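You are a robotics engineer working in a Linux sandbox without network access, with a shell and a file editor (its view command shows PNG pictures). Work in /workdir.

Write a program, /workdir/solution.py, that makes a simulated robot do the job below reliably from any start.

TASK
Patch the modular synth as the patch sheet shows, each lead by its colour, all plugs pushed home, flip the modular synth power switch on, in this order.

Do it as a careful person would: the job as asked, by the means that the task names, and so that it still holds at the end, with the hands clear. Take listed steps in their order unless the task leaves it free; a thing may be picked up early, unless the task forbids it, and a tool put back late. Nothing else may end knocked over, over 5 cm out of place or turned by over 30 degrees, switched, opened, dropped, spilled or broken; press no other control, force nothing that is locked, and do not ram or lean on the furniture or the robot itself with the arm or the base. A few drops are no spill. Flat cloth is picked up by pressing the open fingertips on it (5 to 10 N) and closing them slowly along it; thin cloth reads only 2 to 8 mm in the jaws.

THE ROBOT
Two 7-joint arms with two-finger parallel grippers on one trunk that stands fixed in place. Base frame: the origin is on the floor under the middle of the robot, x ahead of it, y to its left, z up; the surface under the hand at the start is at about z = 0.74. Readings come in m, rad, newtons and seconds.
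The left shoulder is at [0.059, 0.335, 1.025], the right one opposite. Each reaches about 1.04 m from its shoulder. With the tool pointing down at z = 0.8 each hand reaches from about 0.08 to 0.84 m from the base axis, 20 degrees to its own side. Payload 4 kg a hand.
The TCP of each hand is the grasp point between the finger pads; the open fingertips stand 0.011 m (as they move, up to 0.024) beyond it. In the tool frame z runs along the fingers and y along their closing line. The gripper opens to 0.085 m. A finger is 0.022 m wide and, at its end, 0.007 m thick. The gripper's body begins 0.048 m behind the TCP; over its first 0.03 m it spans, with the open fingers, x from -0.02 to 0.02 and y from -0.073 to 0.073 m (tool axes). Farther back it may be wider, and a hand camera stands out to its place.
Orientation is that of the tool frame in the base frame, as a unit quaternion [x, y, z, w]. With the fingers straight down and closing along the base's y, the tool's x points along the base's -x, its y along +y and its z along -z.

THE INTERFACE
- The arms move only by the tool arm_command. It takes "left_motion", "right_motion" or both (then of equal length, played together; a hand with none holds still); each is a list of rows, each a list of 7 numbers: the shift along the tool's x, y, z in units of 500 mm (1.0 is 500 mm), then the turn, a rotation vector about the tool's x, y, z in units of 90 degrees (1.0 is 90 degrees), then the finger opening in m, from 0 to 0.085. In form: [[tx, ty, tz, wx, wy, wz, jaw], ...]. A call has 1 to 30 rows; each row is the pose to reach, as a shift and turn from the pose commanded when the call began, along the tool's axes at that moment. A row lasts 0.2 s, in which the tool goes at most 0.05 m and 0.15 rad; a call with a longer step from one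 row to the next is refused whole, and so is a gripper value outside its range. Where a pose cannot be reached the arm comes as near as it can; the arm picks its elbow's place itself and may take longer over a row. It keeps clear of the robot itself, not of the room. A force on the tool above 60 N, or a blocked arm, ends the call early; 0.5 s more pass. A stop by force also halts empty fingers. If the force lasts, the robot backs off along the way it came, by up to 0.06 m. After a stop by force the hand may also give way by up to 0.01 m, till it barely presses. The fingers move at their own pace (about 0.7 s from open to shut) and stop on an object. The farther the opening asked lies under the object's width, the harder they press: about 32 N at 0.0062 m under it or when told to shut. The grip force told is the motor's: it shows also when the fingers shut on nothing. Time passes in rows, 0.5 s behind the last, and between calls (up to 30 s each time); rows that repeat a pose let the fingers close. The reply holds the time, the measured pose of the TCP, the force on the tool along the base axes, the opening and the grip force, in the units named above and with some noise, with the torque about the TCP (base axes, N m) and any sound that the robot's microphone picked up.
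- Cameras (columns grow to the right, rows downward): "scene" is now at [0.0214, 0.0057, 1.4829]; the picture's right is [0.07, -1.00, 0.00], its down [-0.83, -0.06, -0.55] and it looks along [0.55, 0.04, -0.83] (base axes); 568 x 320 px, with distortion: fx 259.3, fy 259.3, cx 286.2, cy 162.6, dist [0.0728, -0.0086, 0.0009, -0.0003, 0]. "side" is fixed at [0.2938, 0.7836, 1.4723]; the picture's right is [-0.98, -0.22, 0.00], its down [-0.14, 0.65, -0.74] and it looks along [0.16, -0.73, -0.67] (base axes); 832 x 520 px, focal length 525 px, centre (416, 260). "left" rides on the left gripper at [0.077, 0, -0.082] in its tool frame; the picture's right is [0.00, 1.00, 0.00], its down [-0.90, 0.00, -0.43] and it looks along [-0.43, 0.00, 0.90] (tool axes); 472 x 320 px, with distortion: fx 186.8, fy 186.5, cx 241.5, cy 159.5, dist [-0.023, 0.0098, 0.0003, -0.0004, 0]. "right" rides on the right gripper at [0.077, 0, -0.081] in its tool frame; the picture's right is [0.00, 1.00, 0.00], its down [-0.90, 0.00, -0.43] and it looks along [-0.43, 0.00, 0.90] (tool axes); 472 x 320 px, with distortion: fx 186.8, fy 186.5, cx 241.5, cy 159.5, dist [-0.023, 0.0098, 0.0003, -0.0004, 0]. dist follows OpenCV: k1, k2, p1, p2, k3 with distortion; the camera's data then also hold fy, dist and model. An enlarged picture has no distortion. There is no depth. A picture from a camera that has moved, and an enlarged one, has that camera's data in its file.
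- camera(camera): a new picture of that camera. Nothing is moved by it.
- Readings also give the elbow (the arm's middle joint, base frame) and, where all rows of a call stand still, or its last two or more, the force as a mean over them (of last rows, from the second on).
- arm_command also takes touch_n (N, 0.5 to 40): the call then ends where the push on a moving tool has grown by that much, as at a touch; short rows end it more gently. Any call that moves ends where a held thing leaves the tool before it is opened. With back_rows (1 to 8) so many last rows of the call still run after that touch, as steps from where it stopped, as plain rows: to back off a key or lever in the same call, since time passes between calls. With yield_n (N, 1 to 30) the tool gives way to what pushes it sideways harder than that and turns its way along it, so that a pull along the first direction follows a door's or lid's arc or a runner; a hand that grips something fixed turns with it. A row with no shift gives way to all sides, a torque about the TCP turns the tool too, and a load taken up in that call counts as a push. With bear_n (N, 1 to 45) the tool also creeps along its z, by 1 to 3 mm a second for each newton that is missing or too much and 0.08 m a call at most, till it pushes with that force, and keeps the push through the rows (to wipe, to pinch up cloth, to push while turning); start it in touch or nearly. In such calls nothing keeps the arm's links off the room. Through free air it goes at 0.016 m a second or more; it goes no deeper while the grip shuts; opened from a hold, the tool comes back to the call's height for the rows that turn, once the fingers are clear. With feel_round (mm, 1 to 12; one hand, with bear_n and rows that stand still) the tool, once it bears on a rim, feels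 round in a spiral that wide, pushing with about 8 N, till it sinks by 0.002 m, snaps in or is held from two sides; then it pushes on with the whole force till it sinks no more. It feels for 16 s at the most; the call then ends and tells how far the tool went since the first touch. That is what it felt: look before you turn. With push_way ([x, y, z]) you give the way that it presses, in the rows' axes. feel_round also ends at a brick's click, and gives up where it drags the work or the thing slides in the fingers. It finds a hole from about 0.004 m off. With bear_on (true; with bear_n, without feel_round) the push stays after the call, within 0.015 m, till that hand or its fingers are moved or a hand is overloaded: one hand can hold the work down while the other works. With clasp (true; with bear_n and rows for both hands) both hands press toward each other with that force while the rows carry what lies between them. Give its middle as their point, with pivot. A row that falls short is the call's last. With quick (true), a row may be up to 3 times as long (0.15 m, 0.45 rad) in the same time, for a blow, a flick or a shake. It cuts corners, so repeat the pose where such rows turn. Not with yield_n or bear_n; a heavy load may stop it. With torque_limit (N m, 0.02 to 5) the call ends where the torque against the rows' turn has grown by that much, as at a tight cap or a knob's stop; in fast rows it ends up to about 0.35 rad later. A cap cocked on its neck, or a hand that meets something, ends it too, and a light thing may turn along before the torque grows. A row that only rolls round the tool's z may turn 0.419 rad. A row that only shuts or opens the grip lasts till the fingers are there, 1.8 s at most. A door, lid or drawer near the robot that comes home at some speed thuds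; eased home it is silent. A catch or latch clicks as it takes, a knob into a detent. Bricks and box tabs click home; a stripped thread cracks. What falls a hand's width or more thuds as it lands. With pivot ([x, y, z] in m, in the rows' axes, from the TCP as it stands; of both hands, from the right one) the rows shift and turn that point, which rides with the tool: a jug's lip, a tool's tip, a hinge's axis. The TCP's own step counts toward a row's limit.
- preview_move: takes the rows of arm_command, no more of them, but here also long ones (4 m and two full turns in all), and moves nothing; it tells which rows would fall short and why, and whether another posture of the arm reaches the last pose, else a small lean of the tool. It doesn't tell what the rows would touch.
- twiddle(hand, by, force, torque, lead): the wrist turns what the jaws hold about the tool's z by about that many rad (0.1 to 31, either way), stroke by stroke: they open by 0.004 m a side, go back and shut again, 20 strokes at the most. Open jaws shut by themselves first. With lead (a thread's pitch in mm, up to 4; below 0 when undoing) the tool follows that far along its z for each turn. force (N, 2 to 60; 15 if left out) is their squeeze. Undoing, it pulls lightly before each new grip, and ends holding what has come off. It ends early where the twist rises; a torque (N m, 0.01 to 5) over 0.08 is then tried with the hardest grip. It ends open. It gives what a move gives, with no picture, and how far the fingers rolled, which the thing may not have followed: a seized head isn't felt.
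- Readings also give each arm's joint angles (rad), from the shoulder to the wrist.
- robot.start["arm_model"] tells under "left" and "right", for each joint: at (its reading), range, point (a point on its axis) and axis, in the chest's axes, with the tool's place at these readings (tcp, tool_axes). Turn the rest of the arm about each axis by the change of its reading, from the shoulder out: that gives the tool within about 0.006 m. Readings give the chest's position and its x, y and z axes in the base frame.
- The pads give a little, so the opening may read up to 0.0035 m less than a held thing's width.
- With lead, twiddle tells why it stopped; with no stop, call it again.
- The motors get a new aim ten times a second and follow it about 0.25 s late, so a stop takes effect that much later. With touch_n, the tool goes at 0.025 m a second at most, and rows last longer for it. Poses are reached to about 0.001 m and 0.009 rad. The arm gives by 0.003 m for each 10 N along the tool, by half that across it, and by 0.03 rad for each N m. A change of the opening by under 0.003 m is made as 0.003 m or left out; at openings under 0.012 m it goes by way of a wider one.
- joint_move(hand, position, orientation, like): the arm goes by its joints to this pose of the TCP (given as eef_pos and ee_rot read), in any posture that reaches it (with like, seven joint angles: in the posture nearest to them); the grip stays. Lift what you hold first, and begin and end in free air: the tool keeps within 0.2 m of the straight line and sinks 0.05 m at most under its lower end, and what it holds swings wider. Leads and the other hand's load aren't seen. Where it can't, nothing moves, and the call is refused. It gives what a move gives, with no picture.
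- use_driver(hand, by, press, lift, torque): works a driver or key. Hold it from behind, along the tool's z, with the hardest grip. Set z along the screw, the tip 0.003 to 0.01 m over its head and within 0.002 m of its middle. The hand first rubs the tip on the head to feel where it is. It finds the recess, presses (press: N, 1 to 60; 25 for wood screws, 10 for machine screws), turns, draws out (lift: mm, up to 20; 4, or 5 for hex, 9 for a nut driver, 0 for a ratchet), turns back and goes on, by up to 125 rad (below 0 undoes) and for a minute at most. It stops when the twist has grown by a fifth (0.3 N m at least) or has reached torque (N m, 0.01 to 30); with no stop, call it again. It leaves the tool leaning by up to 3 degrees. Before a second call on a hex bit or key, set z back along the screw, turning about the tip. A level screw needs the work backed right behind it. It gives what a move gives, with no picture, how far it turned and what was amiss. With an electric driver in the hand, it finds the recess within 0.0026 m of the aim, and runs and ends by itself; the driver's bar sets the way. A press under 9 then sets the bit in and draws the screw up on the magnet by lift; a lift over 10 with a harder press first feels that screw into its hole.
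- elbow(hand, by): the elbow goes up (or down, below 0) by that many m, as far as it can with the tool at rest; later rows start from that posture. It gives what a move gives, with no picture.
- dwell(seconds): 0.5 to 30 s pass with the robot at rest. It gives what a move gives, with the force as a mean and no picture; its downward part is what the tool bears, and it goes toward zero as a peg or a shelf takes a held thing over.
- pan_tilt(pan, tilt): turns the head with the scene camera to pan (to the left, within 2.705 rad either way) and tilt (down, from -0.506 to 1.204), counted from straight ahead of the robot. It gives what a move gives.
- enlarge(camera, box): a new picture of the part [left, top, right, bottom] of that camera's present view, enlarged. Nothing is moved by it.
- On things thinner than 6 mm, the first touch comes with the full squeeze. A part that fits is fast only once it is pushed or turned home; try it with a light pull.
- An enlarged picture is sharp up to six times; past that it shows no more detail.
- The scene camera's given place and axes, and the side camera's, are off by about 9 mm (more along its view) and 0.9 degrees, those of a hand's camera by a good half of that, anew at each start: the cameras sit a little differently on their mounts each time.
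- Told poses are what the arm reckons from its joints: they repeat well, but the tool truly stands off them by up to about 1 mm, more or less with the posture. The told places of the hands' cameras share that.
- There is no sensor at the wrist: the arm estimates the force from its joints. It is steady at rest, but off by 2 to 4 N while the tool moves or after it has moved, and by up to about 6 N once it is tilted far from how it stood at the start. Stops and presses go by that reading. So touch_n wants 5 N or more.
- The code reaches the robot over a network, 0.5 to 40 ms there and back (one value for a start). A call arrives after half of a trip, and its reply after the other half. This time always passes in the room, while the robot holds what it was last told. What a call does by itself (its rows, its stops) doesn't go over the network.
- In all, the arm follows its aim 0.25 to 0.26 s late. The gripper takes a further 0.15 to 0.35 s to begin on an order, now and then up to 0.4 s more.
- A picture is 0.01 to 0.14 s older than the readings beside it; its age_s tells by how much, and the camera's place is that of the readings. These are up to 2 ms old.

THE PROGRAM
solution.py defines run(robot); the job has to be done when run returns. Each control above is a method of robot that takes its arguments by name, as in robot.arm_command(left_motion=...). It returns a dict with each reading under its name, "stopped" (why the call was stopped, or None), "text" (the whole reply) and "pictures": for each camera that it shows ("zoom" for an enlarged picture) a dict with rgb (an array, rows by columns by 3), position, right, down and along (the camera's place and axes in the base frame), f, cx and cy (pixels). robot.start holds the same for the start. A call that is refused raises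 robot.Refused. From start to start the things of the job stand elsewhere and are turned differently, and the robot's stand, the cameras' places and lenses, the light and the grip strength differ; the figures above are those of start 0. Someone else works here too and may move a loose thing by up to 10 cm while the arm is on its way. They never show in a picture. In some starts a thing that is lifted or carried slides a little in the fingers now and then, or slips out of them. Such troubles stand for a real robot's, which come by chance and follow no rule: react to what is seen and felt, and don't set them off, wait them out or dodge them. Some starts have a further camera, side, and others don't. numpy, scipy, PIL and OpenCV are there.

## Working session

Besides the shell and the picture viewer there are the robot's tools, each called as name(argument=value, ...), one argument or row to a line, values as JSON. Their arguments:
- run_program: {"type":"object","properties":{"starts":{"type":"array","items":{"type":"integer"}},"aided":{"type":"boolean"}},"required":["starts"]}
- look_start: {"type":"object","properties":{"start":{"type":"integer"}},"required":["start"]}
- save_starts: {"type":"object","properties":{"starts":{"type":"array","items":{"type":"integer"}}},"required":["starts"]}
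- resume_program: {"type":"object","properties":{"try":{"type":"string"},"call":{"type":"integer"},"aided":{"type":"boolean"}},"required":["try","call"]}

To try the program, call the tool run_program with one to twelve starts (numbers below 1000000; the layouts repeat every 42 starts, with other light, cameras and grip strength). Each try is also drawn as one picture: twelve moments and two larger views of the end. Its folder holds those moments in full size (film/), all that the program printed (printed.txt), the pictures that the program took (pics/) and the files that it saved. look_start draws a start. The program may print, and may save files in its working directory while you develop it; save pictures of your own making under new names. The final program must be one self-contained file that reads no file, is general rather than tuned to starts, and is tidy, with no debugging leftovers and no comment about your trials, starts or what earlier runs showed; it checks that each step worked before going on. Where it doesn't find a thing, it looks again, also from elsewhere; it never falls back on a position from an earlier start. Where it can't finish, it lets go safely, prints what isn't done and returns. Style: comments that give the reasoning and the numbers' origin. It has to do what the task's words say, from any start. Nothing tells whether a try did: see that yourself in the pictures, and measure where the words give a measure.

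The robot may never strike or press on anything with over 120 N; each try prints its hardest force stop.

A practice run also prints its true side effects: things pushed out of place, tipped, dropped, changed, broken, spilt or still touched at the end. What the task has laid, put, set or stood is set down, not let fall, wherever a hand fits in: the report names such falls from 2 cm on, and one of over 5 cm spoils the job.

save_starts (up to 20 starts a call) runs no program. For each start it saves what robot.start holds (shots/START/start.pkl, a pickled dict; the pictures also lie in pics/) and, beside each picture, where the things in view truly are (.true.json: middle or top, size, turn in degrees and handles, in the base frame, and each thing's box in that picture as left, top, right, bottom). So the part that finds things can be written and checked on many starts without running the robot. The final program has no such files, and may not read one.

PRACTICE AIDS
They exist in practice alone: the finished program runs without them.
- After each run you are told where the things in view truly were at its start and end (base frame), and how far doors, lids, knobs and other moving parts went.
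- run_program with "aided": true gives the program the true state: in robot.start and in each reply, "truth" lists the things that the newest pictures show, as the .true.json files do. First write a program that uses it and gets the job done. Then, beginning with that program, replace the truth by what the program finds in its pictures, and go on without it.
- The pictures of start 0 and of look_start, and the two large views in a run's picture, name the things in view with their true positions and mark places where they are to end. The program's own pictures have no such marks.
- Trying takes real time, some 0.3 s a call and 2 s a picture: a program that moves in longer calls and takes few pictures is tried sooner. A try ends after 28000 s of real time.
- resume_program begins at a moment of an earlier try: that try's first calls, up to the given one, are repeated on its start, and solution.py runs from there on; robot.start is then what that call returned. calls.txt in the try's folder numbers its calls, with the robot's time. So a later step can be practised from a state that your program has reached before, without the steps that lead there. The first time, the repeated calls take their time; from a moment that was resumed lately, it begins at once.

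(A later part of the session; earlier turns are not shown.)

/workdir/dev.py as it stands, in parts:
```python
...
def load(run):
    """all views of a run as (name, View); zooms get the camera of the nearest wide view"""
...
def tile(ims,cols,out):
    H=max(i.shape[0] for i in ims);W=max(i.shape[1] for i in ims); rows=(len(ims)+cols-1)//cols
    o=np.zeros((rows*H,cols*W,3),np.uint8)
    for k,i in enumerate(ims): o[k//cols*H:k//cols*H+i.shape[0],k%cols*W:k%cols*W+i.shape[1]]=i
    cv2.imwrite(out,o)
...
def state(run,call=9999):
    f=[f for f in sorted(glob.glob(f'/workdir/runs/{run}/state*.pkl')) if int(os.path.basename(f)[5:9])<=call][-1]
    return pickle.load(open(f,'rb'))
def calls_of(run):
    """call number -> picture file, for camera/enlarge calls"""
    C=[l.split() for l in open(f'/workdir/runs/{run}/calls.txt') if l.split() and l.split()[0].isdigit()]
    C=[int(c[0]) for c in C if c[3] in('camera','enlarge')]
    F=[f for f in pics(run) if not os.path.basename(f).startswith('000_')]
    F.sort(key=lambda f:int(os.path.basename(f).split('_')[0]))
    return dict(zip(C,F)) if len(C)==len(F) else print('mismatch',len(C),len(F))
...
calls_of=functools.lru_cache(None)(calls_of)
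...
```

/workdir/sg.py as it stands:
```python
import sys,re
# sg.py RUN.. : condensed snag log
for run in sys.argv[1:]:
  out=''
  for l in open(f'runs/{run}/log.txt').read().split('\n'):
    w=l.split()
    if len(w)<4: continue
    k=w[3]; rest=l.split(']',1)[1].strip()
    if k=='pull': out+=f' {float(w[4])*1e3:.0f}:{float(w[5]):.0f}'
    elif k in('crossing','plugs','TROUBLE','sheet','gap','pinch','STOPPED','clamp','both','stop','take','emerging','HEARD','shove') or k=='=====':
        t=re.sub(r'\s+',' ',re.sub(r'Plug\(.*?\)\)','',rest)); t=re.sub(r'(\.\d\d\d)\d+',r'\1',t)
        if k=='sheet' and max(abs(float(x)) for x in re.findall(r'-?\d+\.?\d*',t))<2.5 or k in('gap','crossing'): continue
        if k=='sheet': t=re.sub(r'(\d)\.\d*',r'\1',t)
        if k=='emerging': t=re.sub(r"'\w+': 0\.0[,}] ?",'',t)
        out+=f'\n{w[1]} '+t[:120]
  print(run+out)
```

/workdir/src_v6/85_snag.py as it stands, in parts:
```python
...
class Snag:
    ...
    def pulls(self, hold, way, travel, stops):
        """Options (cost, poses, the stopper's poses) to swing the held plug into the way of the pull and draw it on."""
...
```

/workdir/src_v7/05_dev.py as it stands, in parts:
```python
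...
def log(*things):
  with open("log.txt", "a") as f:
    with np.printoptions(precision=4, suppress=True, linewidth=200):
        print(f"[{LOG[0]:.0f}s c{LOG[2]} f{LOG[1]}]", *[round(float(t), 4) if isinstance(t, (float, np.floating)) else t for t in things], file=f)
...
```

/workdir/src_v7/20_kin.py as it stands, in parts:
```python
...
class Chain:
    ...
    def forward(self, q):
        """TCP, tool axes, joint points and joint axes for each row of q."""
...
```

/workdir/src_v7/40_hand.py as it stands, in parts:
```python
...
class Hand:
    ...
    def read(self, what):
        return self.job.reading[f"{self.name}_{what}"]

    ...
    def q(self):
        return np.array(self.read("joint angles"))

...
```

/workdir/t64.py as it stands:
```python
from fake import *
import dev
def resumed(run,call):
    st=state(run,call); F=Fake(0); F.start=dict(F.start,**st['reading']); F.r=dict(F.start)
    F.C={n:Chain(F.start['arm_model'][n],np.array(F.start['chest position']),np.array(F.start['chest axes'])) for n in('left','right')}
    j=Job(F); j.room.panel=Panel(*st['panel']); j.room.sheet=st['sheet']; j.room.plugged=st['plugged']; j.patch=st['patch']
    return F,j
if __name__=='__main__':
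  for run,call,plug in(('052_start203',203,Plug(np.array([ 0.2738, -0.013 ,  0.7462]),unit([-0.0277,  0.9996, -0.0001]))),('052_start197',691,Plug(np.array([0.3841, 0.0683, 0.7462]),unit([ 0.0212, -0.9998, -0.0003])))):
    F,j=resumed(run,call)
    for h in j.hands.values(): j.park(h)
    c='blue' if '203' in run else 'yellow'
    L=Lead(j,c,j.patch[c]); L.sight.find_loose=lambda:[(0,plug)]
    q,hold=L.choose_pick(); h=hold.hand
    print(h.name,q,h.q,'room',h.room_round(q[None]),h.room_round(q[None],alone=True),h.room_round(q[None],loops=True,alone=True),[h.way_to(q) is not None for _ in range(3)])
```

run_program(
  starts=[3,38,23],
)

```text
start 3: the program ran to its end; ended at 254 s after 200 calls; force stops 0; side effects: none; picture: runs/058_start3/film.png
truly, at the start (base frame, m): yellow patch lead middle [0.353, 0.203, 0.743]; yellow plug middle [0.353, 0.377, 0.746], turned -5.0 degrees; yellow plug middle [0.352, 0.029, 0.746], turned -5.0 degrees; blue patch lead middle [0.384, -0.346, 0.743]; blue plug middle [0.357, -0.174, 0.746], turned 5.0 degrees; blue plug middle [0.411, -0.518, 0.746], turned 5.0 degrees; green patch lead middle [0.398, 0.181, 0.743]; green plug middle [0.414, 0.354, 0.746], turned -10.0 degrees; green plug middle [0.381, 0.008, 0.746], turned -9.0 degrees; red patch lead middle [0.375, -0.2, 0.743]; red plug middle [0.331, -0.032, 0.746], turned 10.0 degrees; red plug middle [0.419, -0.369, 0.746], turned 11.0 degrees; purple patch lead middle [0.678, 0.194, 0.743]; purple plug middle [0.736, 0.358, 0.746], turned -23.0 degrees; purple plug middle [0.621, 0.03, 0.746], turned -24.0 degrees; orange patch lead middle [0.609, -0.261, 0.743]
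truly, at the end (base frame, m): yellow patch lead middle [0.353, 0.203, 0.743]; yellow plug middle [0.353, 0.377, 0.746], turned -5.0 degrees; yellow plug middle [0.352, 0.029, 0.746], turned -5.0 degrees; blue patch lead middle [0.384, -0.346, 0.743]; blue plug middle [0.357, -0.174, 0.746], turned 5.0 degrees; blue plug middle [0.411, -0.518, 0.746], turned 5.0 degrees; green patch lead middle [0.398, 0.181, 0.743]; green plug middle [0.414, 0.354, 0.746], turned -10.0 degrees; green plug middle [0.381, 0.008, 0.746], turned -9.0 degrees; red patch lead middle [0.375, -0.2, 0.743]; red plug middle [0.331, -0.032, 0.746], turned 10.0 degrees; red plug middle [0.419, -0.369, 0.746], turned 11.0 degrees; purple patch lead middle [0.678, 0.194, 0.743]; purple plug middle [0.736, 0.358, 0.746], turned -19.0 degrees; purple plug middle [0.621, 0.03, 0.746], turned -19.0 degrees; orange patch lead middle [0.609, -0.261, 0.743]
Not done: the power is not seen to be on; leads still to be patched: none. Last trouble: the lead under the stand cannot be reached.

start 38: the program ran to its end; ended at 432 s after 280 calls; force stops 0; side effects: none; picture: runs/058_start38/film.png
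truly, at the start (base frame, m): yellow patch lead middle [0.332, 0.301, 0.743]; yellow plug middle [0.368, 0.472, 0.746], turned -17.0 degrees; yellow plug middle [0.295, 0.131, 0.746], turned -17.0 degrees; blue patch lead middle [0.29, -0.216, 0.743]; blue plug middle [0.3, -0.042, 0.746], turned -8.0 degrees; blue plug middle [0.278, -0.39, 0.746], turned -8.0 degrees; green patch lead middle [0.292, 0.231, 0.743]; green plug middle [0.306, 0.404, 0.746], turned -9.0 degrees; green plug middle [0.278, 0.057, 0.746], turned -8.0 degrees; red patch lead middle [0.323, -0.102, 0.743]; red plug middle [0.329, 0.072, 0.746], turned -6.0 degrees; red plug middle [0.316, -0.276, 0.746], turned -6.0 degrees; purple patch lead middle [0.693, 0.206, 0.744]; purple plug middle [0.722, 0.376, 0.746], turned -14.0 degrees; purple plug middle [0.663, 0.034, 0.746], turned 170.0 degrees; orange patch lead middle [0.592, -0.126, 0.743]
truly, at the end (base frame, m): yellow patch lead middle [0.332, 0.301, 0.743]; yellow plug middle [0.368, 0.472, 0.746], turned -17.0 degrees; yellow plug middle [0.295, 0.131, 0.746], turned -17.0 degrees; blue patch lead middle [0.29, -0.216, 0.743]; blue plug middle [0.3, -0.042, 0.746], turned -8.0 degrees; blue plug middle [0.278, -0.39, 0.746], turned -8.0 degrees; green patch lead middle [0.292, 0.231, 0.743]; green plug middle [0.306, 0.404, 0.746], turned -9.0 degrees; green plug middle [0.278, 0.057, 0.746], turned -8.0 degrees; red patch lead middle [0.323, -0.102, 0.743]; red plug middle [0.329, 0.072, 0.746], turned -6.0 degrees; red plug middle [0.316, -0.276, 0.746], turned -6.0 degrees; purple patch lead middle [0.687, 0.299, 0.747]; purple plug middle [0.621, 0.387, 0.747], turned -137.0 degrees; purple plug middle [0.646, 0.376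, 0.746], turned -166.0 degrees; orange patch lead middle [0.592, -0.126, 0.743]
Not done: the power is not seen to be on; leads still to be patched: none. Last trouble: None.

start 23: the program ran to its end; ended at 630 s after 439 calls; force stops 0; side effects: none; picture: runs/058_start23/film.png
truly, at the start (base frame, m): yellow patch lead middle [0.345, 0.187, 0.743]; yellow plug middle [0.354, 0.361, 0.746], turned -7.0 degrees; yellow plug middle [0.337, 0.014, 0.746], turned -7.0 degrees; blue patch lead middle [0.372, -0.314, 0.744]; blue plug middle [0.315, -0.151, 0.746], turned -78.0 degrees; blue plug middle [0.429, -0.478, 0.746], turned 14.0 degrees; green patch lead middle [0.389, 0.202, 0.743]; green plug middle [0.4, 0.376, 0.746], turned -8.0 degrees; green plug middle [0.378, 0.028, 0.746], turned -7.0 degrees; red patch lead middle [0.362, -0.242, 0.743]; red plug middle [0.36, -0.07, 0.746], turned 1.0 degrees; red plug middle [0.365, -0.414, 0.746], turned 4.0 degrees; purple patch lead middle [0.645, 0.165, 0.743]; purple plug middle [0.641, 0.338, 0.746], turned -2.0 degrees; purple plug middle [0.65, -0.01, 0.746], turned -3.0 degrees; orange patch lead middle [0.623, -0.303, 0.743]
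truly, at the end (base frame, m): yellow patch lead middle [0.345, 0.187, 0.743]; yellow plug middle [0.354, 0.361, 0.746], turned -7.0 degrees; yellow plug middle [0.337, 0.014, 0.746], turned -7.0 degrees; blue patch lead middle [0.372, -0.314, 0.744]; blue plug middle [0.315, -0.151, 0.746], turned -78.0 degrees; blue plug middle [0.429, -0.478, 0.746], turned 14.0 degrees; green patch lead middle [0.389, 0.202, 0.743]; green plug middle [0.4, 0.376, 0.746], turned -8.0 degrees; green plug middle [0.378, 0.028, 0.746], turned -7.0 degrees; red patch lead middle [0.362, -0.242, 0.743]; red plug middle [0.36, -0.07, 0.746], turned 1.0 degrees; red plug middle [0.365, -0.414, 0.746], turned 4.0 degrees; purple patch lead middle [0.642, 0.168, 0.743]; purple plug middle [0.636, 0.342, 0.746], turned -2.0 degrees; purple plug middle [0.65, -0.007, 0.746], turned 2.0 degrees; orange patch lead middle [0.623, -0.303, 0.743]
Not done: the power is not seen to be on; leads still to be patched: none. Last trouble: the stand cannot be held.
```

```bash
cd /workdir && export OMP_NUM_THREADS=1; python sg.py 058_start{3,38,23} | cut -c1-260 | grep -v "HEARD\|=====\|emerging" | head -120
```

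```text
058_start3
c45 shove [-0.04 0.055 0. ]
c45 stop left 0.205 [-0.353 -0.612 -0.707]
c65 sheet [-19 -49 -0] 7
c68 plugs ['pink'] [ 0.013 -0.060 0.002] [-0.246 0.057 0.002] 0.023 0.070 0.231
c69 take left 5.548 [ 0. 0.000 -1. ] 0 0.022 [ 0.248 0.419 -0.873]
c96 plugs ['pink'] [ 0.014 -0.059 0.002] [0.126 0.016 0.002] 0.022 0.07 0.157
c97 TROUBLE the lead under the stand cannot be reached
c106 plugs ['pink'] [ 0.014 -0.059 0.002] [0.126 0.016 0.002] 0.022 0.070 0.156
c107 TROUBLE the lead under the stand cannot be reached
c116 plugs ['pink'] [ 0.014 -0.059 0.002] [0.126 0.015 0.002] 0.022 0.070 0.156
c117 TROUBLE the lead under the stand cannot be reached
c126 plugs ['pink'] [ 0.014 -0.059 0.002] [0.126 0.016 0.002] 0.022 0.07 0.156
c127 TROUBLE the lead under the stand cannot be reached
c136 plugs ['pink'] [ 0.014 -0.059 0.002] [0.126 0.016 0.002] 0.022 0.070 0.156
c137 TROUBLE the lead under the stand cannot be reached
c146 plugs ['pink'] [ 0.014 -0.059 0.002] [0.126 0.016 0.002] 0.022 0.070 0.156
c147 TROUBLE the lead under the stand cannot be reached
c156 plugs ['pink'] [ 0.014 -0.059 0.002] [0.126 0.016 0.002] 0.022 0.07 0.156
c157 TROUBLE the lead under the stand cannot be reached
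c166 plugs ['pink'] [ 0.014 -0.059 0.002] [0.126 0.016 0.002] 0.023 0.070 0.157
c167 TROUBLE the lead under the stand cannot be reached
c183 pinch 0.006 [-2. -2.1 -1.2] [ 0.108 -0.948 -0.299]
c194 sheet [33 2 -0] 9
058_start38
c45 shove [-0.04 0.036 0. ]
c45 stop left 0.189 [-0.286 -0.496 -0.819]
c65 sheet [ 0 -51 0] 5
c69 plugs ['purple'] [ 0.028 -0.045 0.002] [-0.243 0.069 0.002] 0.04 0.082 0.214
c70 take left 3.264 [ 0. 0.000 -1. ] 0 0.022 [-0.094 0.412 -0.906]
c100 plugs ['purple'] [ 0.026 -0.048 0.002] [0.131 0.015 0.002] 0.039 0.082 0.173
c100 take left 18.469 [ 0. 0. -1.] -0.55 0.034 [ 0.259 -0.730 -0.631]
c119 stop right 1.867 [-0. -0.819 -0.573] 9:2 13:6 15:13 16:18 22:21 60:7 72:6 84:7 97:6
c156 sheet [-0 7 0] -3
c158 plugs ['purple'] [0.116 0.006 0.002] [0.057 0.076 0.002] 0.036 0.152 0.126
c161 take left 0.923 [ 0. -0.000 -1. ] 0 0.022 [-0. 0. -1.]
c187 plugs ['purple'] [0.115 0.006 0.002] [0.078 0.046 0.002] 0.035 0.150 0.124
c189 clamp 5.050 [0.066 0.012 0.013] [ 0.080 -0.779 -0.621]
c202 both 0.004 [-3.5 1. 2.5]
c206 stop right 1.008 [ 0. -0.819 -0.573] 4:6 9:7 21:8 27:11 30:17 34:23 47:20 60:23 68:22 70:30 129:0
c237 sheet [ -3 -11 0] 0
c263 pinch 0.003 [-6.3 2.1 6.3] [ 0.004 -0.954 -0.299]
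c274 sheet [-46 12 0] 18
058_start23
c48 plugs ['pink'] [ 0.116 -0.079 0.002] [-0.162 0.038 0.002] 0.088 0.219 0.084
c48 take right 17.470 [ 0.287 -0.069 -0.955] 0 0.022 [ 0.294 0.026 -0.955]
c67 sheet [ 2 3 -0] -0
c73 pinch 0.004 [-2. 2.3 -1.2] [ 0.041 -0.953 -0.299] 1:8 3:15 7:21 14:23 22:25 31:25 40:29 47:30 54:30 62:30 68:32 71:32 77:32 81:32
c105 sheet [11 -7 0] 5
c108 plugs ['pink'] [ 0.036 -0.078 0.002] [-0.215 0.086 0.002] 0.093 0.151 0.150
c109 take left 8.837 [ 0.000 0.000 -1. ] -0.3 0.028 [ 0.165 0.457 -0.873]
c136 sheet [-4 12 0] -0
c138 plugs ['pink'] [ 0.036 -0.077 0.002] [ 0.048 -0.007 0.002] 0.081 0.141 0.137
c141 take left 7.563 [-0. -0.000 -1. ] -0.55 0.034 [ 0.240 -0.378 -0.893]
c166 sheet [ 1 10 -0] -1
c168 plugs ['pink'] [ 0.052 -0.033 0.002] [0.046 0.001 0.002] 0.085 0.142 0.138
c171 take left 1.465 [ 0. -0.000 -1. ] 0 0.022 [ 0. 0. -1.]
c196 sheet [0 7 0 ] -0
c198 plugs ['pink'] [ 0.053 -0.026 0.002] [0.047 0.007 0.002] 0.086 0.142 0.140
c200 clamp 7.035 [ 0.039 -0.012 0.013] [ 0.105 -0.861 -0.497]
c213 both 0.011 [-0.4 1.6 1.2]
c217 stop right 4.589 [-0. -0.819 -0.573] 4:6 5:12 8:17 10:22 13:27 20:29 26:29 30:30 33:29 37:30 40:31 44:31 48:30 52:31 57:31
c241 STOPPED stopped in row 5 (right hand): the arm was blocked (hand on something outside); the commanded pose is now the me 59:3
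c254 sheet [-27 66 -0] -3
c268 sheet [ 14 -45 0] 3
c268 shove [-0.046 -0.002 0. ]
c268 stop left 0.157 [-0.286 -0.496 -0.819]
c286 sheet [ 6 -51 0] 4
c288 plugs ['pink'] [ 0.062 -0.046 0.002] [ 0.069 -0.032 0.002] 0.023 0.097 0.104
c288 take left 15.032 [-0. -0. -1.] 0 0.022 [-0. 0. -1.]
c298 TROUBLE the fingers missed the plug
c312 plugs ['pink'] [ 0.063 -0.045 0.002] [ 0.070 -0.031 0.002] 0.023 0.098 0.104
c312 take left 14.780 [-0.000 -0.000 -1. ] 0 0.022 [-0. 0. -1.]
c323 TROUBLE the fingers missed the plug
c337 plugs ['pink'] [ 0.063 -0.046 0.002] [ 0.070 -0.032 0.002] 0.023 0.098 0.104
c337 take left 14.658 [ 0.000 0.000 -1. ] 0 0.022 [-0. 0. -1.]
c347 TROUBLE the fingers missed the plug
c361 plugs ['pink'] [ 0.064 -0.047 0.002] [ 0.070 -0.027 0.002] 0.025 0.101 0.105
c361 take left 14.676 [-0. -0.000 -1. ] 0 0.022 [-0. 0. -1.]
c377 stop right 5.342 [ 0.453 -0.784 -0.422] 6:5 17:7 32:6 37:9 41:11 44:16 48:19 51:24 57:27 70:25 73:31 75:32 76:33
c401 STOPPED stopped in row 9 (left hand): the arm was blocked; the commanded pose is now the measured one 73:-0
c421 sheet [-17 117 -0] -13
c424 TROUBLE the stand cannot be held
```

```bash
cd /workdir && export OMP_NUM_THREADS=1; grep -A12 "c263 " runs/058_start38/log.txt | cut -c1-150| head; python - <<'EOF'
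from dev import *
ims=[]
for run,cs in (('058_start38',(236,237,251,254,255,273,274)),('058_start23',(213,242,253,254,255,267,268,286,287,288,421))):
    C=calls_of(run)
    for c in cs:
        if c in C:
            im=cv2.resize(cv2.imread(C[c]),(420,262),interpolation=cv2.INTER_AREA); cv2.putText(im,run[-2:]+':'+str(c),(5,20),0,0.7,(0,0,255),2); ims.append(im)
tile(ims,4,'v/a.png')
EOF
```

```text
[410s c263 f0] pinch 0.0033 [-6.3  2.1  6.3] [ 0.0043 -0.9541 -0.2993]
[429s c274 f0] sheet [-46.9709  12.6585   0.0347] 18.6799
[432s c280 f0] END False Counter()
```

View /workdir/v/a.png

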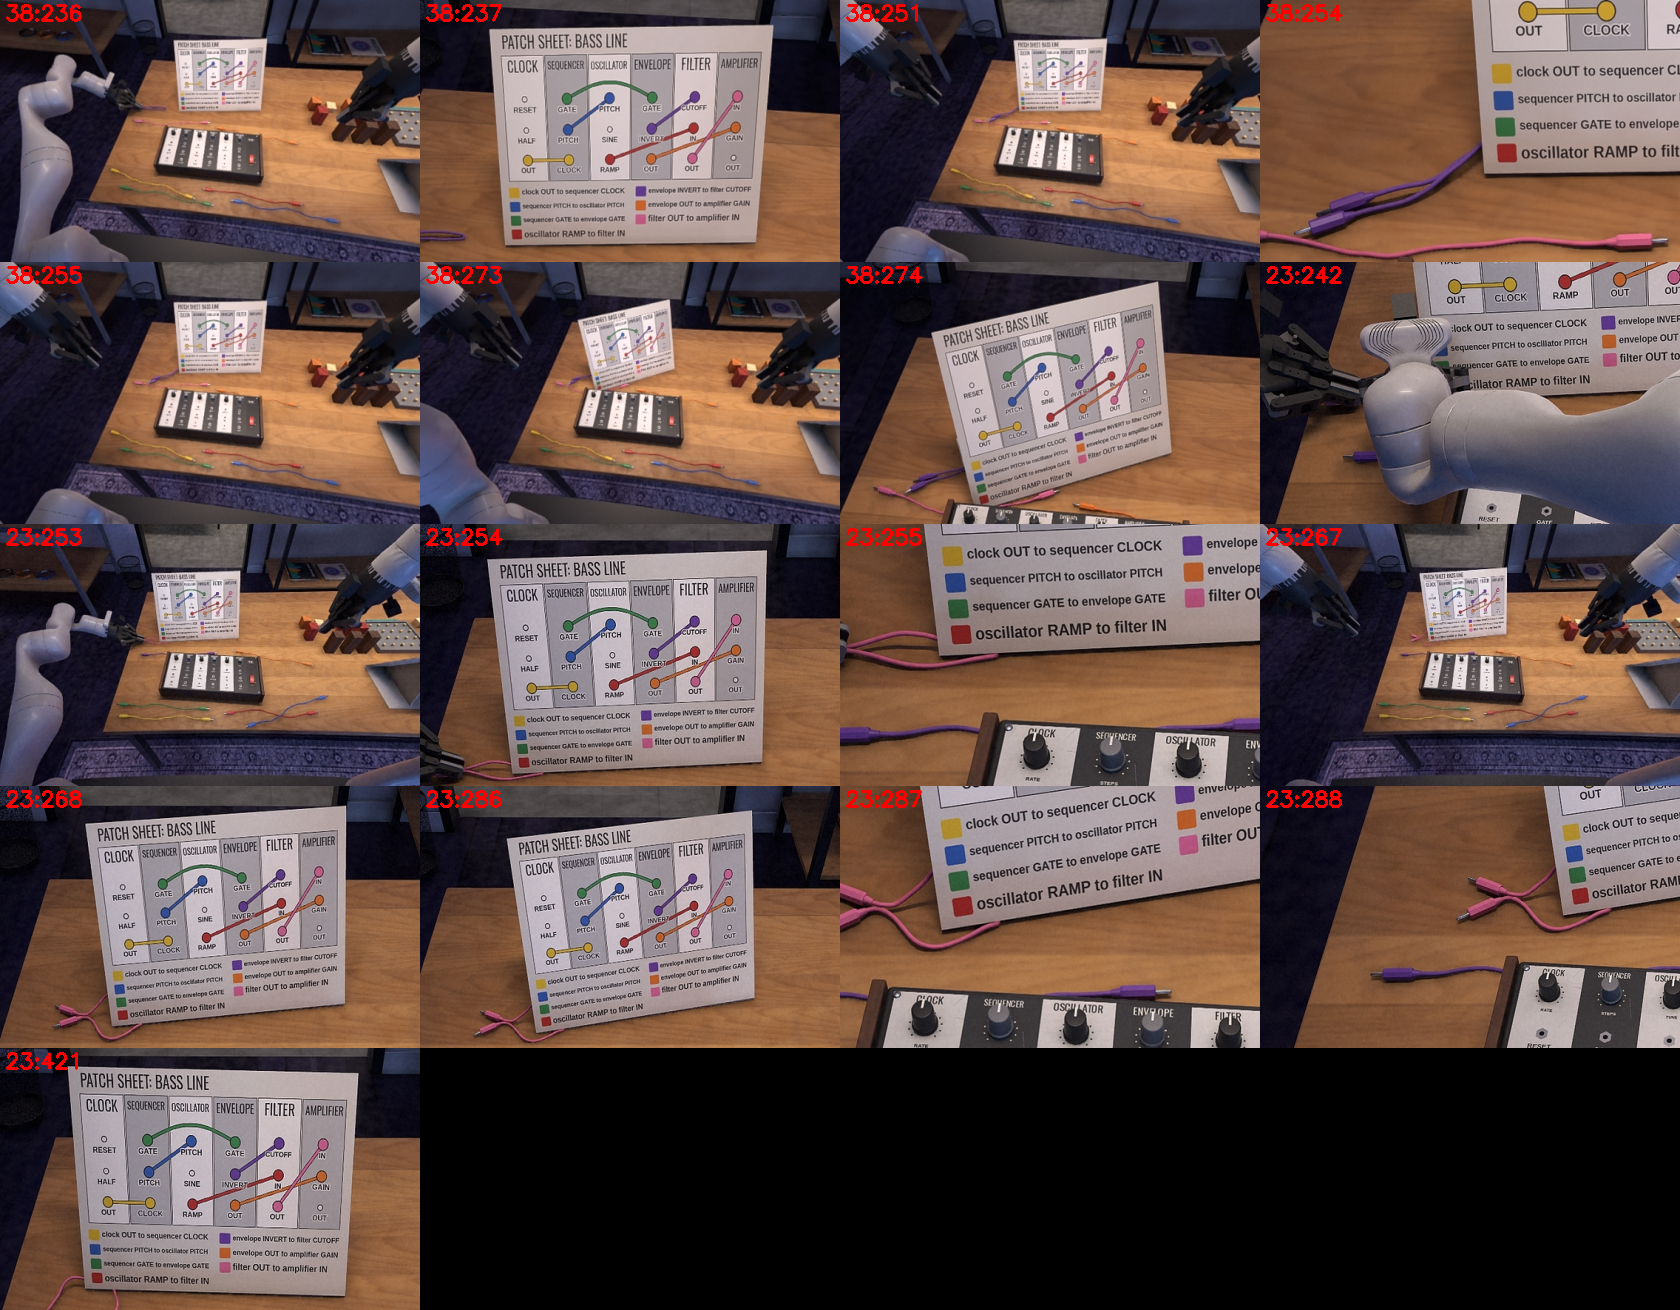

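```bash
cd /workdir && sed -n '258,275p' runs/058_start38/calls.txt | cut -c1-200; grep -n "c26[3-9] \|c27[0-4] " runs/058_start38/log.txt | cut -c1-200; ls runs/058_start38 | head -30; python - <<'EOF'
import pickle,glob
import numpy as np
for f in sorted(glob.glob('/workdir/runs/058_start38/state*'))[::3]:
    s=pickle.load(open(f,'rb')); print(f[-22:],s['sheet'][0].round(3),s['sheet'][1][0].round(2))
EOF
```

```text
258 398.7 s joint_move
259 402.9 s joint_move
260 404.7 s joint_move
261 406.2 s arm_command
262 407.7 s arm_command
263 410.4 s arm_command
264 412.7 s arm_command
265 414.6 s arm_command
266 415.5 s arm_command
267 417.2 s arm_command
268 418.7 s joint_move
269 420.6 s joint_move
270 424.4 s joint_move
271 428.1 s joint_move
272 429.3 s arm_command
273 429.3 s camera
274 429.5 s enlarge
275 430.7 s arm_command
68:[410s c263 f0] pinch 0.0033 [-6.3  2.1  6.3] [ 0.0043 -0.9541 -0.2993]
69:[429s c274 f0] sheet [-46.9709  12.6585   0.0347] 18.6799
calls.txt
film
film.png
log.txt
pics
printed.txt
solution.py
state0038_prepared.pkl
state0052_stopped.pkl
state0066_snag.pkl
state0099_snag.pkl
state0127_stopped.pkl
state0157_snag.pkl
state0186_snag.pkl
state0213_stopped.pkl
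state0038_prepared.pkl [0.721 0.105 0.747] [ 0.07 -1.    0.  ]
t38/state0099_snag.pkl [0.722 0.054 0.747] [ 0.17 -0.99  0.  ]
t38/state0186_snag.pkl [0.723 0.061 0.747] [ 0.1  -0.99  0.  ]
```

View /workdir/runs/058_start38/film.png

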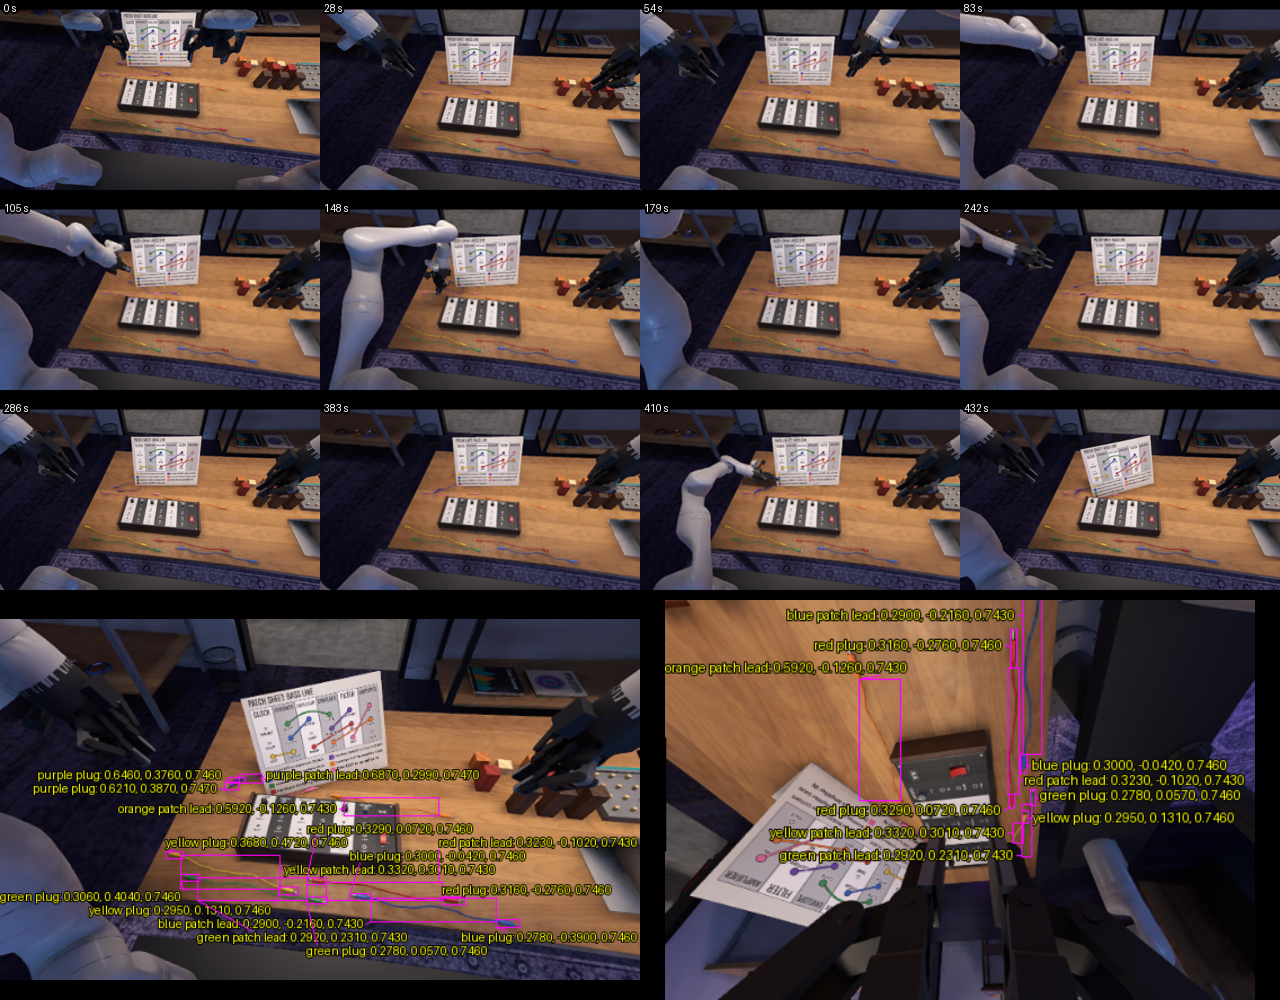

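```bash
cd /workdir && export OMP_NUM_THREADS=1; cat src/20_kin.py; cat > t81.py <<'EOF'
from t64 import *
import glob,re
for d in sorted(glob.glob('runs/05[3-8]_*')):
    run=d[5:]; 
    try: L=open(d+'/log.txt').read().split('\n')
    except: continue
    for f in sorted(glob.glob(d+'/state*_stopped.pkl')):
        c=int(re.search(r'state(\d+)',f)[1]); F,j=resumed(run,c)
        ls=[l for l in L if l and int(l.split()[1][1:])>c]; pulls=[]; blk=''
        for l in ls:
            k=l.split()[3]
            if k=='pull': pulls.append(float(l.split()[5]))
            elif k=='STOPPED': blk=re.search(r'\((\w+) hand',l)[1]
            else: break
        if not pulls or max(pulls)<24: continue
        out=-j.room.sheet[1][0]; s=''
        for n,h in j.hands.items():
            p,rot,joints,axes=(a[0] for a in h.chain.forward(h.q[None]))
            tip=p+(.01 if n=='right' else .024)*rot[:,2]
            Fv=out*(1 if n=='right' else -1)*max(pulls)
            tau=(np.cross(tip-joints,Fv)*axes).sum(1)
            g=(np.cross(p-.14*rot[:,2]-joints,[0,0,-15.])*axes).sum(1)
            s+=f' {n[0]} {tau.round(0)[:4]} {tau.round(1)[4:]} g{g.round(1)[4:6]}'
        print(run[:3],run[9:],c,round(max(pulls)),blk or '-',s)
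EOF
python t81.py
```

```text
# ---------------------------------------------------------------- kinematics

def turns(axis, angles):
    """Rotation matrices about one unit axis, for an array of angles."""
    k = np.cross(np.eye(3), axis)
    a = np.asarray(angles)[..., None, None]
    return np.eye(3) + np.sin(a) * k + (1 - np.cos(a)) * (k @ k)


def zyz(m):
    """Both sets of z-y-z Euler angles of the matrices m."""
    a = np.arctan2(m[:, 1, 2], m[:, 0, 2])
    b = np.arccos(np.clip(m[:, 2, 2], -1, 1))
    c = np.arctan2(m[:, 2, 1], -m[:, 2, 0])
    return np.stack([a, b, c], 1), np.stack([a + np.pi, -b, c + np.pi], 1)


class Chain:
    """One arm's kinematics, from robot.start["arm_model"]."""

    def __init__(self, model, chest, chest_axes):
        self.at = np.array(model["at"])
        self.low, self.high = np.array(model["range"]).T
        self.points = chest + np.array(model["point"]) @ chest_axes
        self.axes = unit(np.array(model["axis"]) @ chest_axes)
        self.tcp = chest + np.array(model["tcp"]) @ chest_axes
        self.tool = orthonormal((np.array(model["tool_axes"]) @ chest_axes).T)
        # At all-zero readings the arm points straight up; that gives its lengths and each joint's sense.
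        tcp, self.tool0, points, axes = (a[0] for a in self.forward(np.zeros((1, 7))))
        self.sense = np.sign(axes[np.arange(7), [2, 1, 2, 1, 2, 1, 2]])
        self.shoulder = np.array([*points[0, :2], points[1, 2]])
        self.upper, self.fore, self.hand = np.diff([*points[[1, 3, 5], 2], tcp[2]])

    def forward(self, q):
        """TCP, tool axes, joint points and joint axes for each row of q."""
        rot = np.tile(np.eye(3), (len(q), 1, 1))
        shift = np.zeros((len(q), 3))
        points, axes = [], []
        for point, axis, angle in zip(self.points, self.axes, (q - self.at).T):
            points.append(rot @ point + shift)
            axes.append(rot @ axis)
            rot = rot @ turns(axis, angle)
            shift = points[-1] - rot @ point
        return rot @ self.tcp + shift, rot @ self.tool, np.stack(points, 1), np.stack(axes, 1)

    def margin(self, q):
        return np.minimum(q - self.low, self.high - q).min(-1)

    def postures(self, pose):
        """Joint angles that reach the pose, for elbows swung every 9 degrees and both wrist flips."""
        reach = pose.p - self.hand * pose.R[:, 2] - self.shoulder
        d = norm(reach)
        bend = (d * d - self.upper ** 2 - self.fore ** 2) / (2 * self.upper * self.fore)
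        if abs(bend) > 0.99:
            return np.zeros((0, 7))
        bend = np.arccos(bend)
        n = reach / d
        top = unit(UP - n * n[2])
        swing = np.radians(np.arange(-90, 91, 9))[:, None]
        along = (d * d + self.upper ** 2 - self.fore ** 2) / (2 * d)
        elbow = along * n + np.sqrt(self.upper ** 2 - along ** 2) * (np.cos(swing) * top + np.sin(swing) * np.cross(n, top))
        z = unit(elbow)
        y = unit(np.cross(z, reach - elbow))
        upper = np.stack([np.cross(y, z), y, z], -1)
        wrist = (upper @ turns(np.eye(3)[1], bend)).transpose(0, 2, 1) @ pose.R @ self.tool0.T
        q = np.vstack([np.c_[s, np.full(len(s), bend), w] for s in zyz(upper) for w in zyz(wrist)])
        q = wrapped(q * self.sense)
        q = q[self.margin(q) > -0.05]
        # The links are set off sideways by some 12 mm, which the closed form leaves out: polish by Newton steps.
        for _ in range(4):
            if not len(q):
                return q
            p, rot, points, axes = self.forward(q)
            miss = np.c_[pose.p - p, 0.5 * np.cross(rot, pose.R, axis=-2).sum(-1)]
            jac = np.concatenate([np.cross(axes, p[:, None] - points), axes], -1)
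            q = q + (jac @ np.linalg.solve(jac.transpose(0, 2, 1) @ jac + 1e-5 * np.eye(6), miss[..., None]))[..., 0]
        return q[(norm(miss) < 0.002) & (self.margin(q) > JOINT_MARGIN)]


053 23 158 41 -  l [ 25.   0. -18.   0.] [-4.3  4.7 -0. ] g[ 1.4 -1.5] r [ 33.  -4. -20.  -2.] [ 3.1 11.8  0. ] g[-1.   0.9]
053 3 103 29 left  l [ 22.   3. -16.   6.] [-3.3  5.9  0. ] g[0.8 0.3] r [20. -5. -9. -6.] [ 2.6  3.9 -0. ] g[-0.5  1.7]
053 38 76 27 left  l [ 17.   1. -13.   2.] [-7.4  2.7  0. ] g[ 0.9 -0.5] r [19. -4. -8.  0.] [0.4 7.8 0. ] g[-0.9 -0.4]
054 19 183 25 -  l [ 13.   0. -12.  -1.] [-2.1  3.6 -0. ] g[ 0.8 -1.4] r [ 16.   0. -14.   0.] [0.9 8.  0. ] g[-1.   0.2]
054 23 189 37 right  l [ 23.   1. -18.   1.] [-5.7  4.6 -0. ] g[ 1.5 -1.2] r [ 30.  -5. -14.  -2.] [-2.4 11.3  0. ] g[-1.1 -0.6]
054 8 100 28 -  l [ 17.  -0. -14.  -1.] [-3.9  3.6  0. ] g[ 1.3 -1.2] r [ 22.  -2. -15.  -2.] [0.6 9.  0. ] g[-1.   0.2]
056 19 187 29 right  l [ 16.  -0. -14.  -1.] [-3.1  4.  -0. ] g[ 1.  -1.3] r [ 19.  -0. -16.   0.] [0.7 9.3 0. ] g[-1.   0.2]
056 38 100 30 -  l [ 20.   1. -15.   2.] [-8.4  3.   0. ] g[ 0.9 -0.4] r [22. -4. -9.  1.] [0.4 8.8 0. ] g[-0.9 -0.4]
057 19 158 28 -  l [ 15.  -2. -12.  -2.] [-2.3  3.6 -0. ] g[ 1.1 -1.8] r [ 18.  -3. -14.  -4.] [7.4 2.  0. ] g[-0.5  2.2]
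057 19 221 28 -  l [ 14.  -0. -13.  -1.] [-2.2  4.  -0. ] g[ 0.7 -1.3] r [ 18.  -2. -17.  -3.] [0.9 8.6 0. ] g[-0.4  0.5]
057 23 194 33 -  l [ 21.   1. -14.   1.] [-4.1 -3.5 -0. ] g[1.7 1.4] r [ 26.  -5. -14.  -4.] [ 1.6 10.3  0. ] g[-1.2  0.6]
057 38 103 25 -  l [ 16.   1. -12.   2.] [-6.7  2.5  0. ] g[ 1.  -0.4] r [18. -4. -8. -5.] [2.2 3.3 0. ] g[-0.5  1.7]
058 23 225 31 right  l [ 20.   1. -12.   1.] [-4.1 -3.1 -0. ] g[1.8 1.3] r [ 24.  -5. -11.  -4.] [1.  9.8 0. ] g[-1.4  0.3]
058 23 387 33 left  l [ 20.  -3. -17.  -6.] [-9.5 -2.8  0. ] g[0. 0.] r [ 25.  -3. -16.  -5.] [ 4.9 -2.9  0. ] g[0.1 2.3]
058 38 213 30 -  l [ 19.   2. -13.   4.] [-4.9 -3.7  0. ] g[1.6 1.2] r [ 22.  -6.  -7. -10.] [-0.8  9.5  0. ] g[-1.4 -0.3]
```

```bash
cd /workdir && sed -n '/^def strain/,$p' src/30_room.py; sed -n '/^def thread/,$p' src/20_kin.py | head -5
```

```text
def strain(chain, q):
    """What speaks against a posture: joints near their ends, a low elbow, a straight wrist or shoulder."""
    elbow = chain.forward(q)[2][:, 3, 2]
    return (6 * np.maximum(0, 0.3 - chain.margin(q)) + 5 * np.maximum(0, 1.22 - elbow)
            + 3 * np.maximum(0, 0.45 - q[:, 3]) + 2 * np.maximum(0, 0.25 - abs(q[:, 5])) + 2 * np.maximum(0, 0.2 - abs(q[:, 1])))


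def steps_through(poses):
    """The poses with others put in, 6 cm or 0.3 rad apart at most, and where the given ones stand in that list."""
    steps, marks = [poses[0]], [0]
    for a, b in zip(poses, poses[1:]):
        n = int(max(norm(b.p - a.p) / 0.06, norm(turn_of(a.R.T @ b.R)) / 0.3)) + 1
        steps += [between(a, b, k / n) for k in range(1, n + 1)]
        marks.append(len(steps) - 1)
    return steps, marks


def thread(chain, steps, free, first, first_cost=None):
    """Cheapest run of postures through the steps that begins with one of first (dynamic programming).
    free(q, k) tells which postures are clear at step k. Gives (cost, postures), or None."""
    cost = np.zeros(len(first)) if first_cost is None else first_cost
    layers, links = [first], []
    for k, pose in enumerate(steps[1:], 1):
        before, q = layers[-1], chain.postures(pose)
        if not len(q) or not len(before):
            return None
        q = q[free(q, k)]
        travel = norm(q[None] - before[:, None])
        i, j = np.nonzero(travel < 1.8)
        if not len(i):
            return None
        # Two postures follow one another only if the tool stays on its way half way between them.
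        half = between(steps[k - 1], pose, 0.5)
        p, rot = chain.forward((before[i] + q[j]) / 2)[:2]
        keep = (norm(p - half.p) < 0.012) & ((rot * half.R).sum((1, 2)) > 2.99)
        total = np.full(travel.shape, np.inf)
        total[i[keep], j[keep]] = (cost[:, None] + 0.3 * travel + 0.3 * travel ** 2)[i[keep], j[keep]]
        alive = np.isfinite(total.min(0))
        if not alive.any():
            return None
        layers.append(q[alive])
        links.append(total.argmin(0)[alive])
        cost = total.min(0)[alive] + strain(chain, q[alive]) * (1.0 if k == len(steps) - 1 else 0.15)
    if not len(cost):
        return None
    index = [int(cost.argmin())]
    for link in links[::-1]:
        index.append(link[index[-1]])
    return cost.min(), np.array([layer[i] for layer, i in zip(layers, index[::-1])])
```

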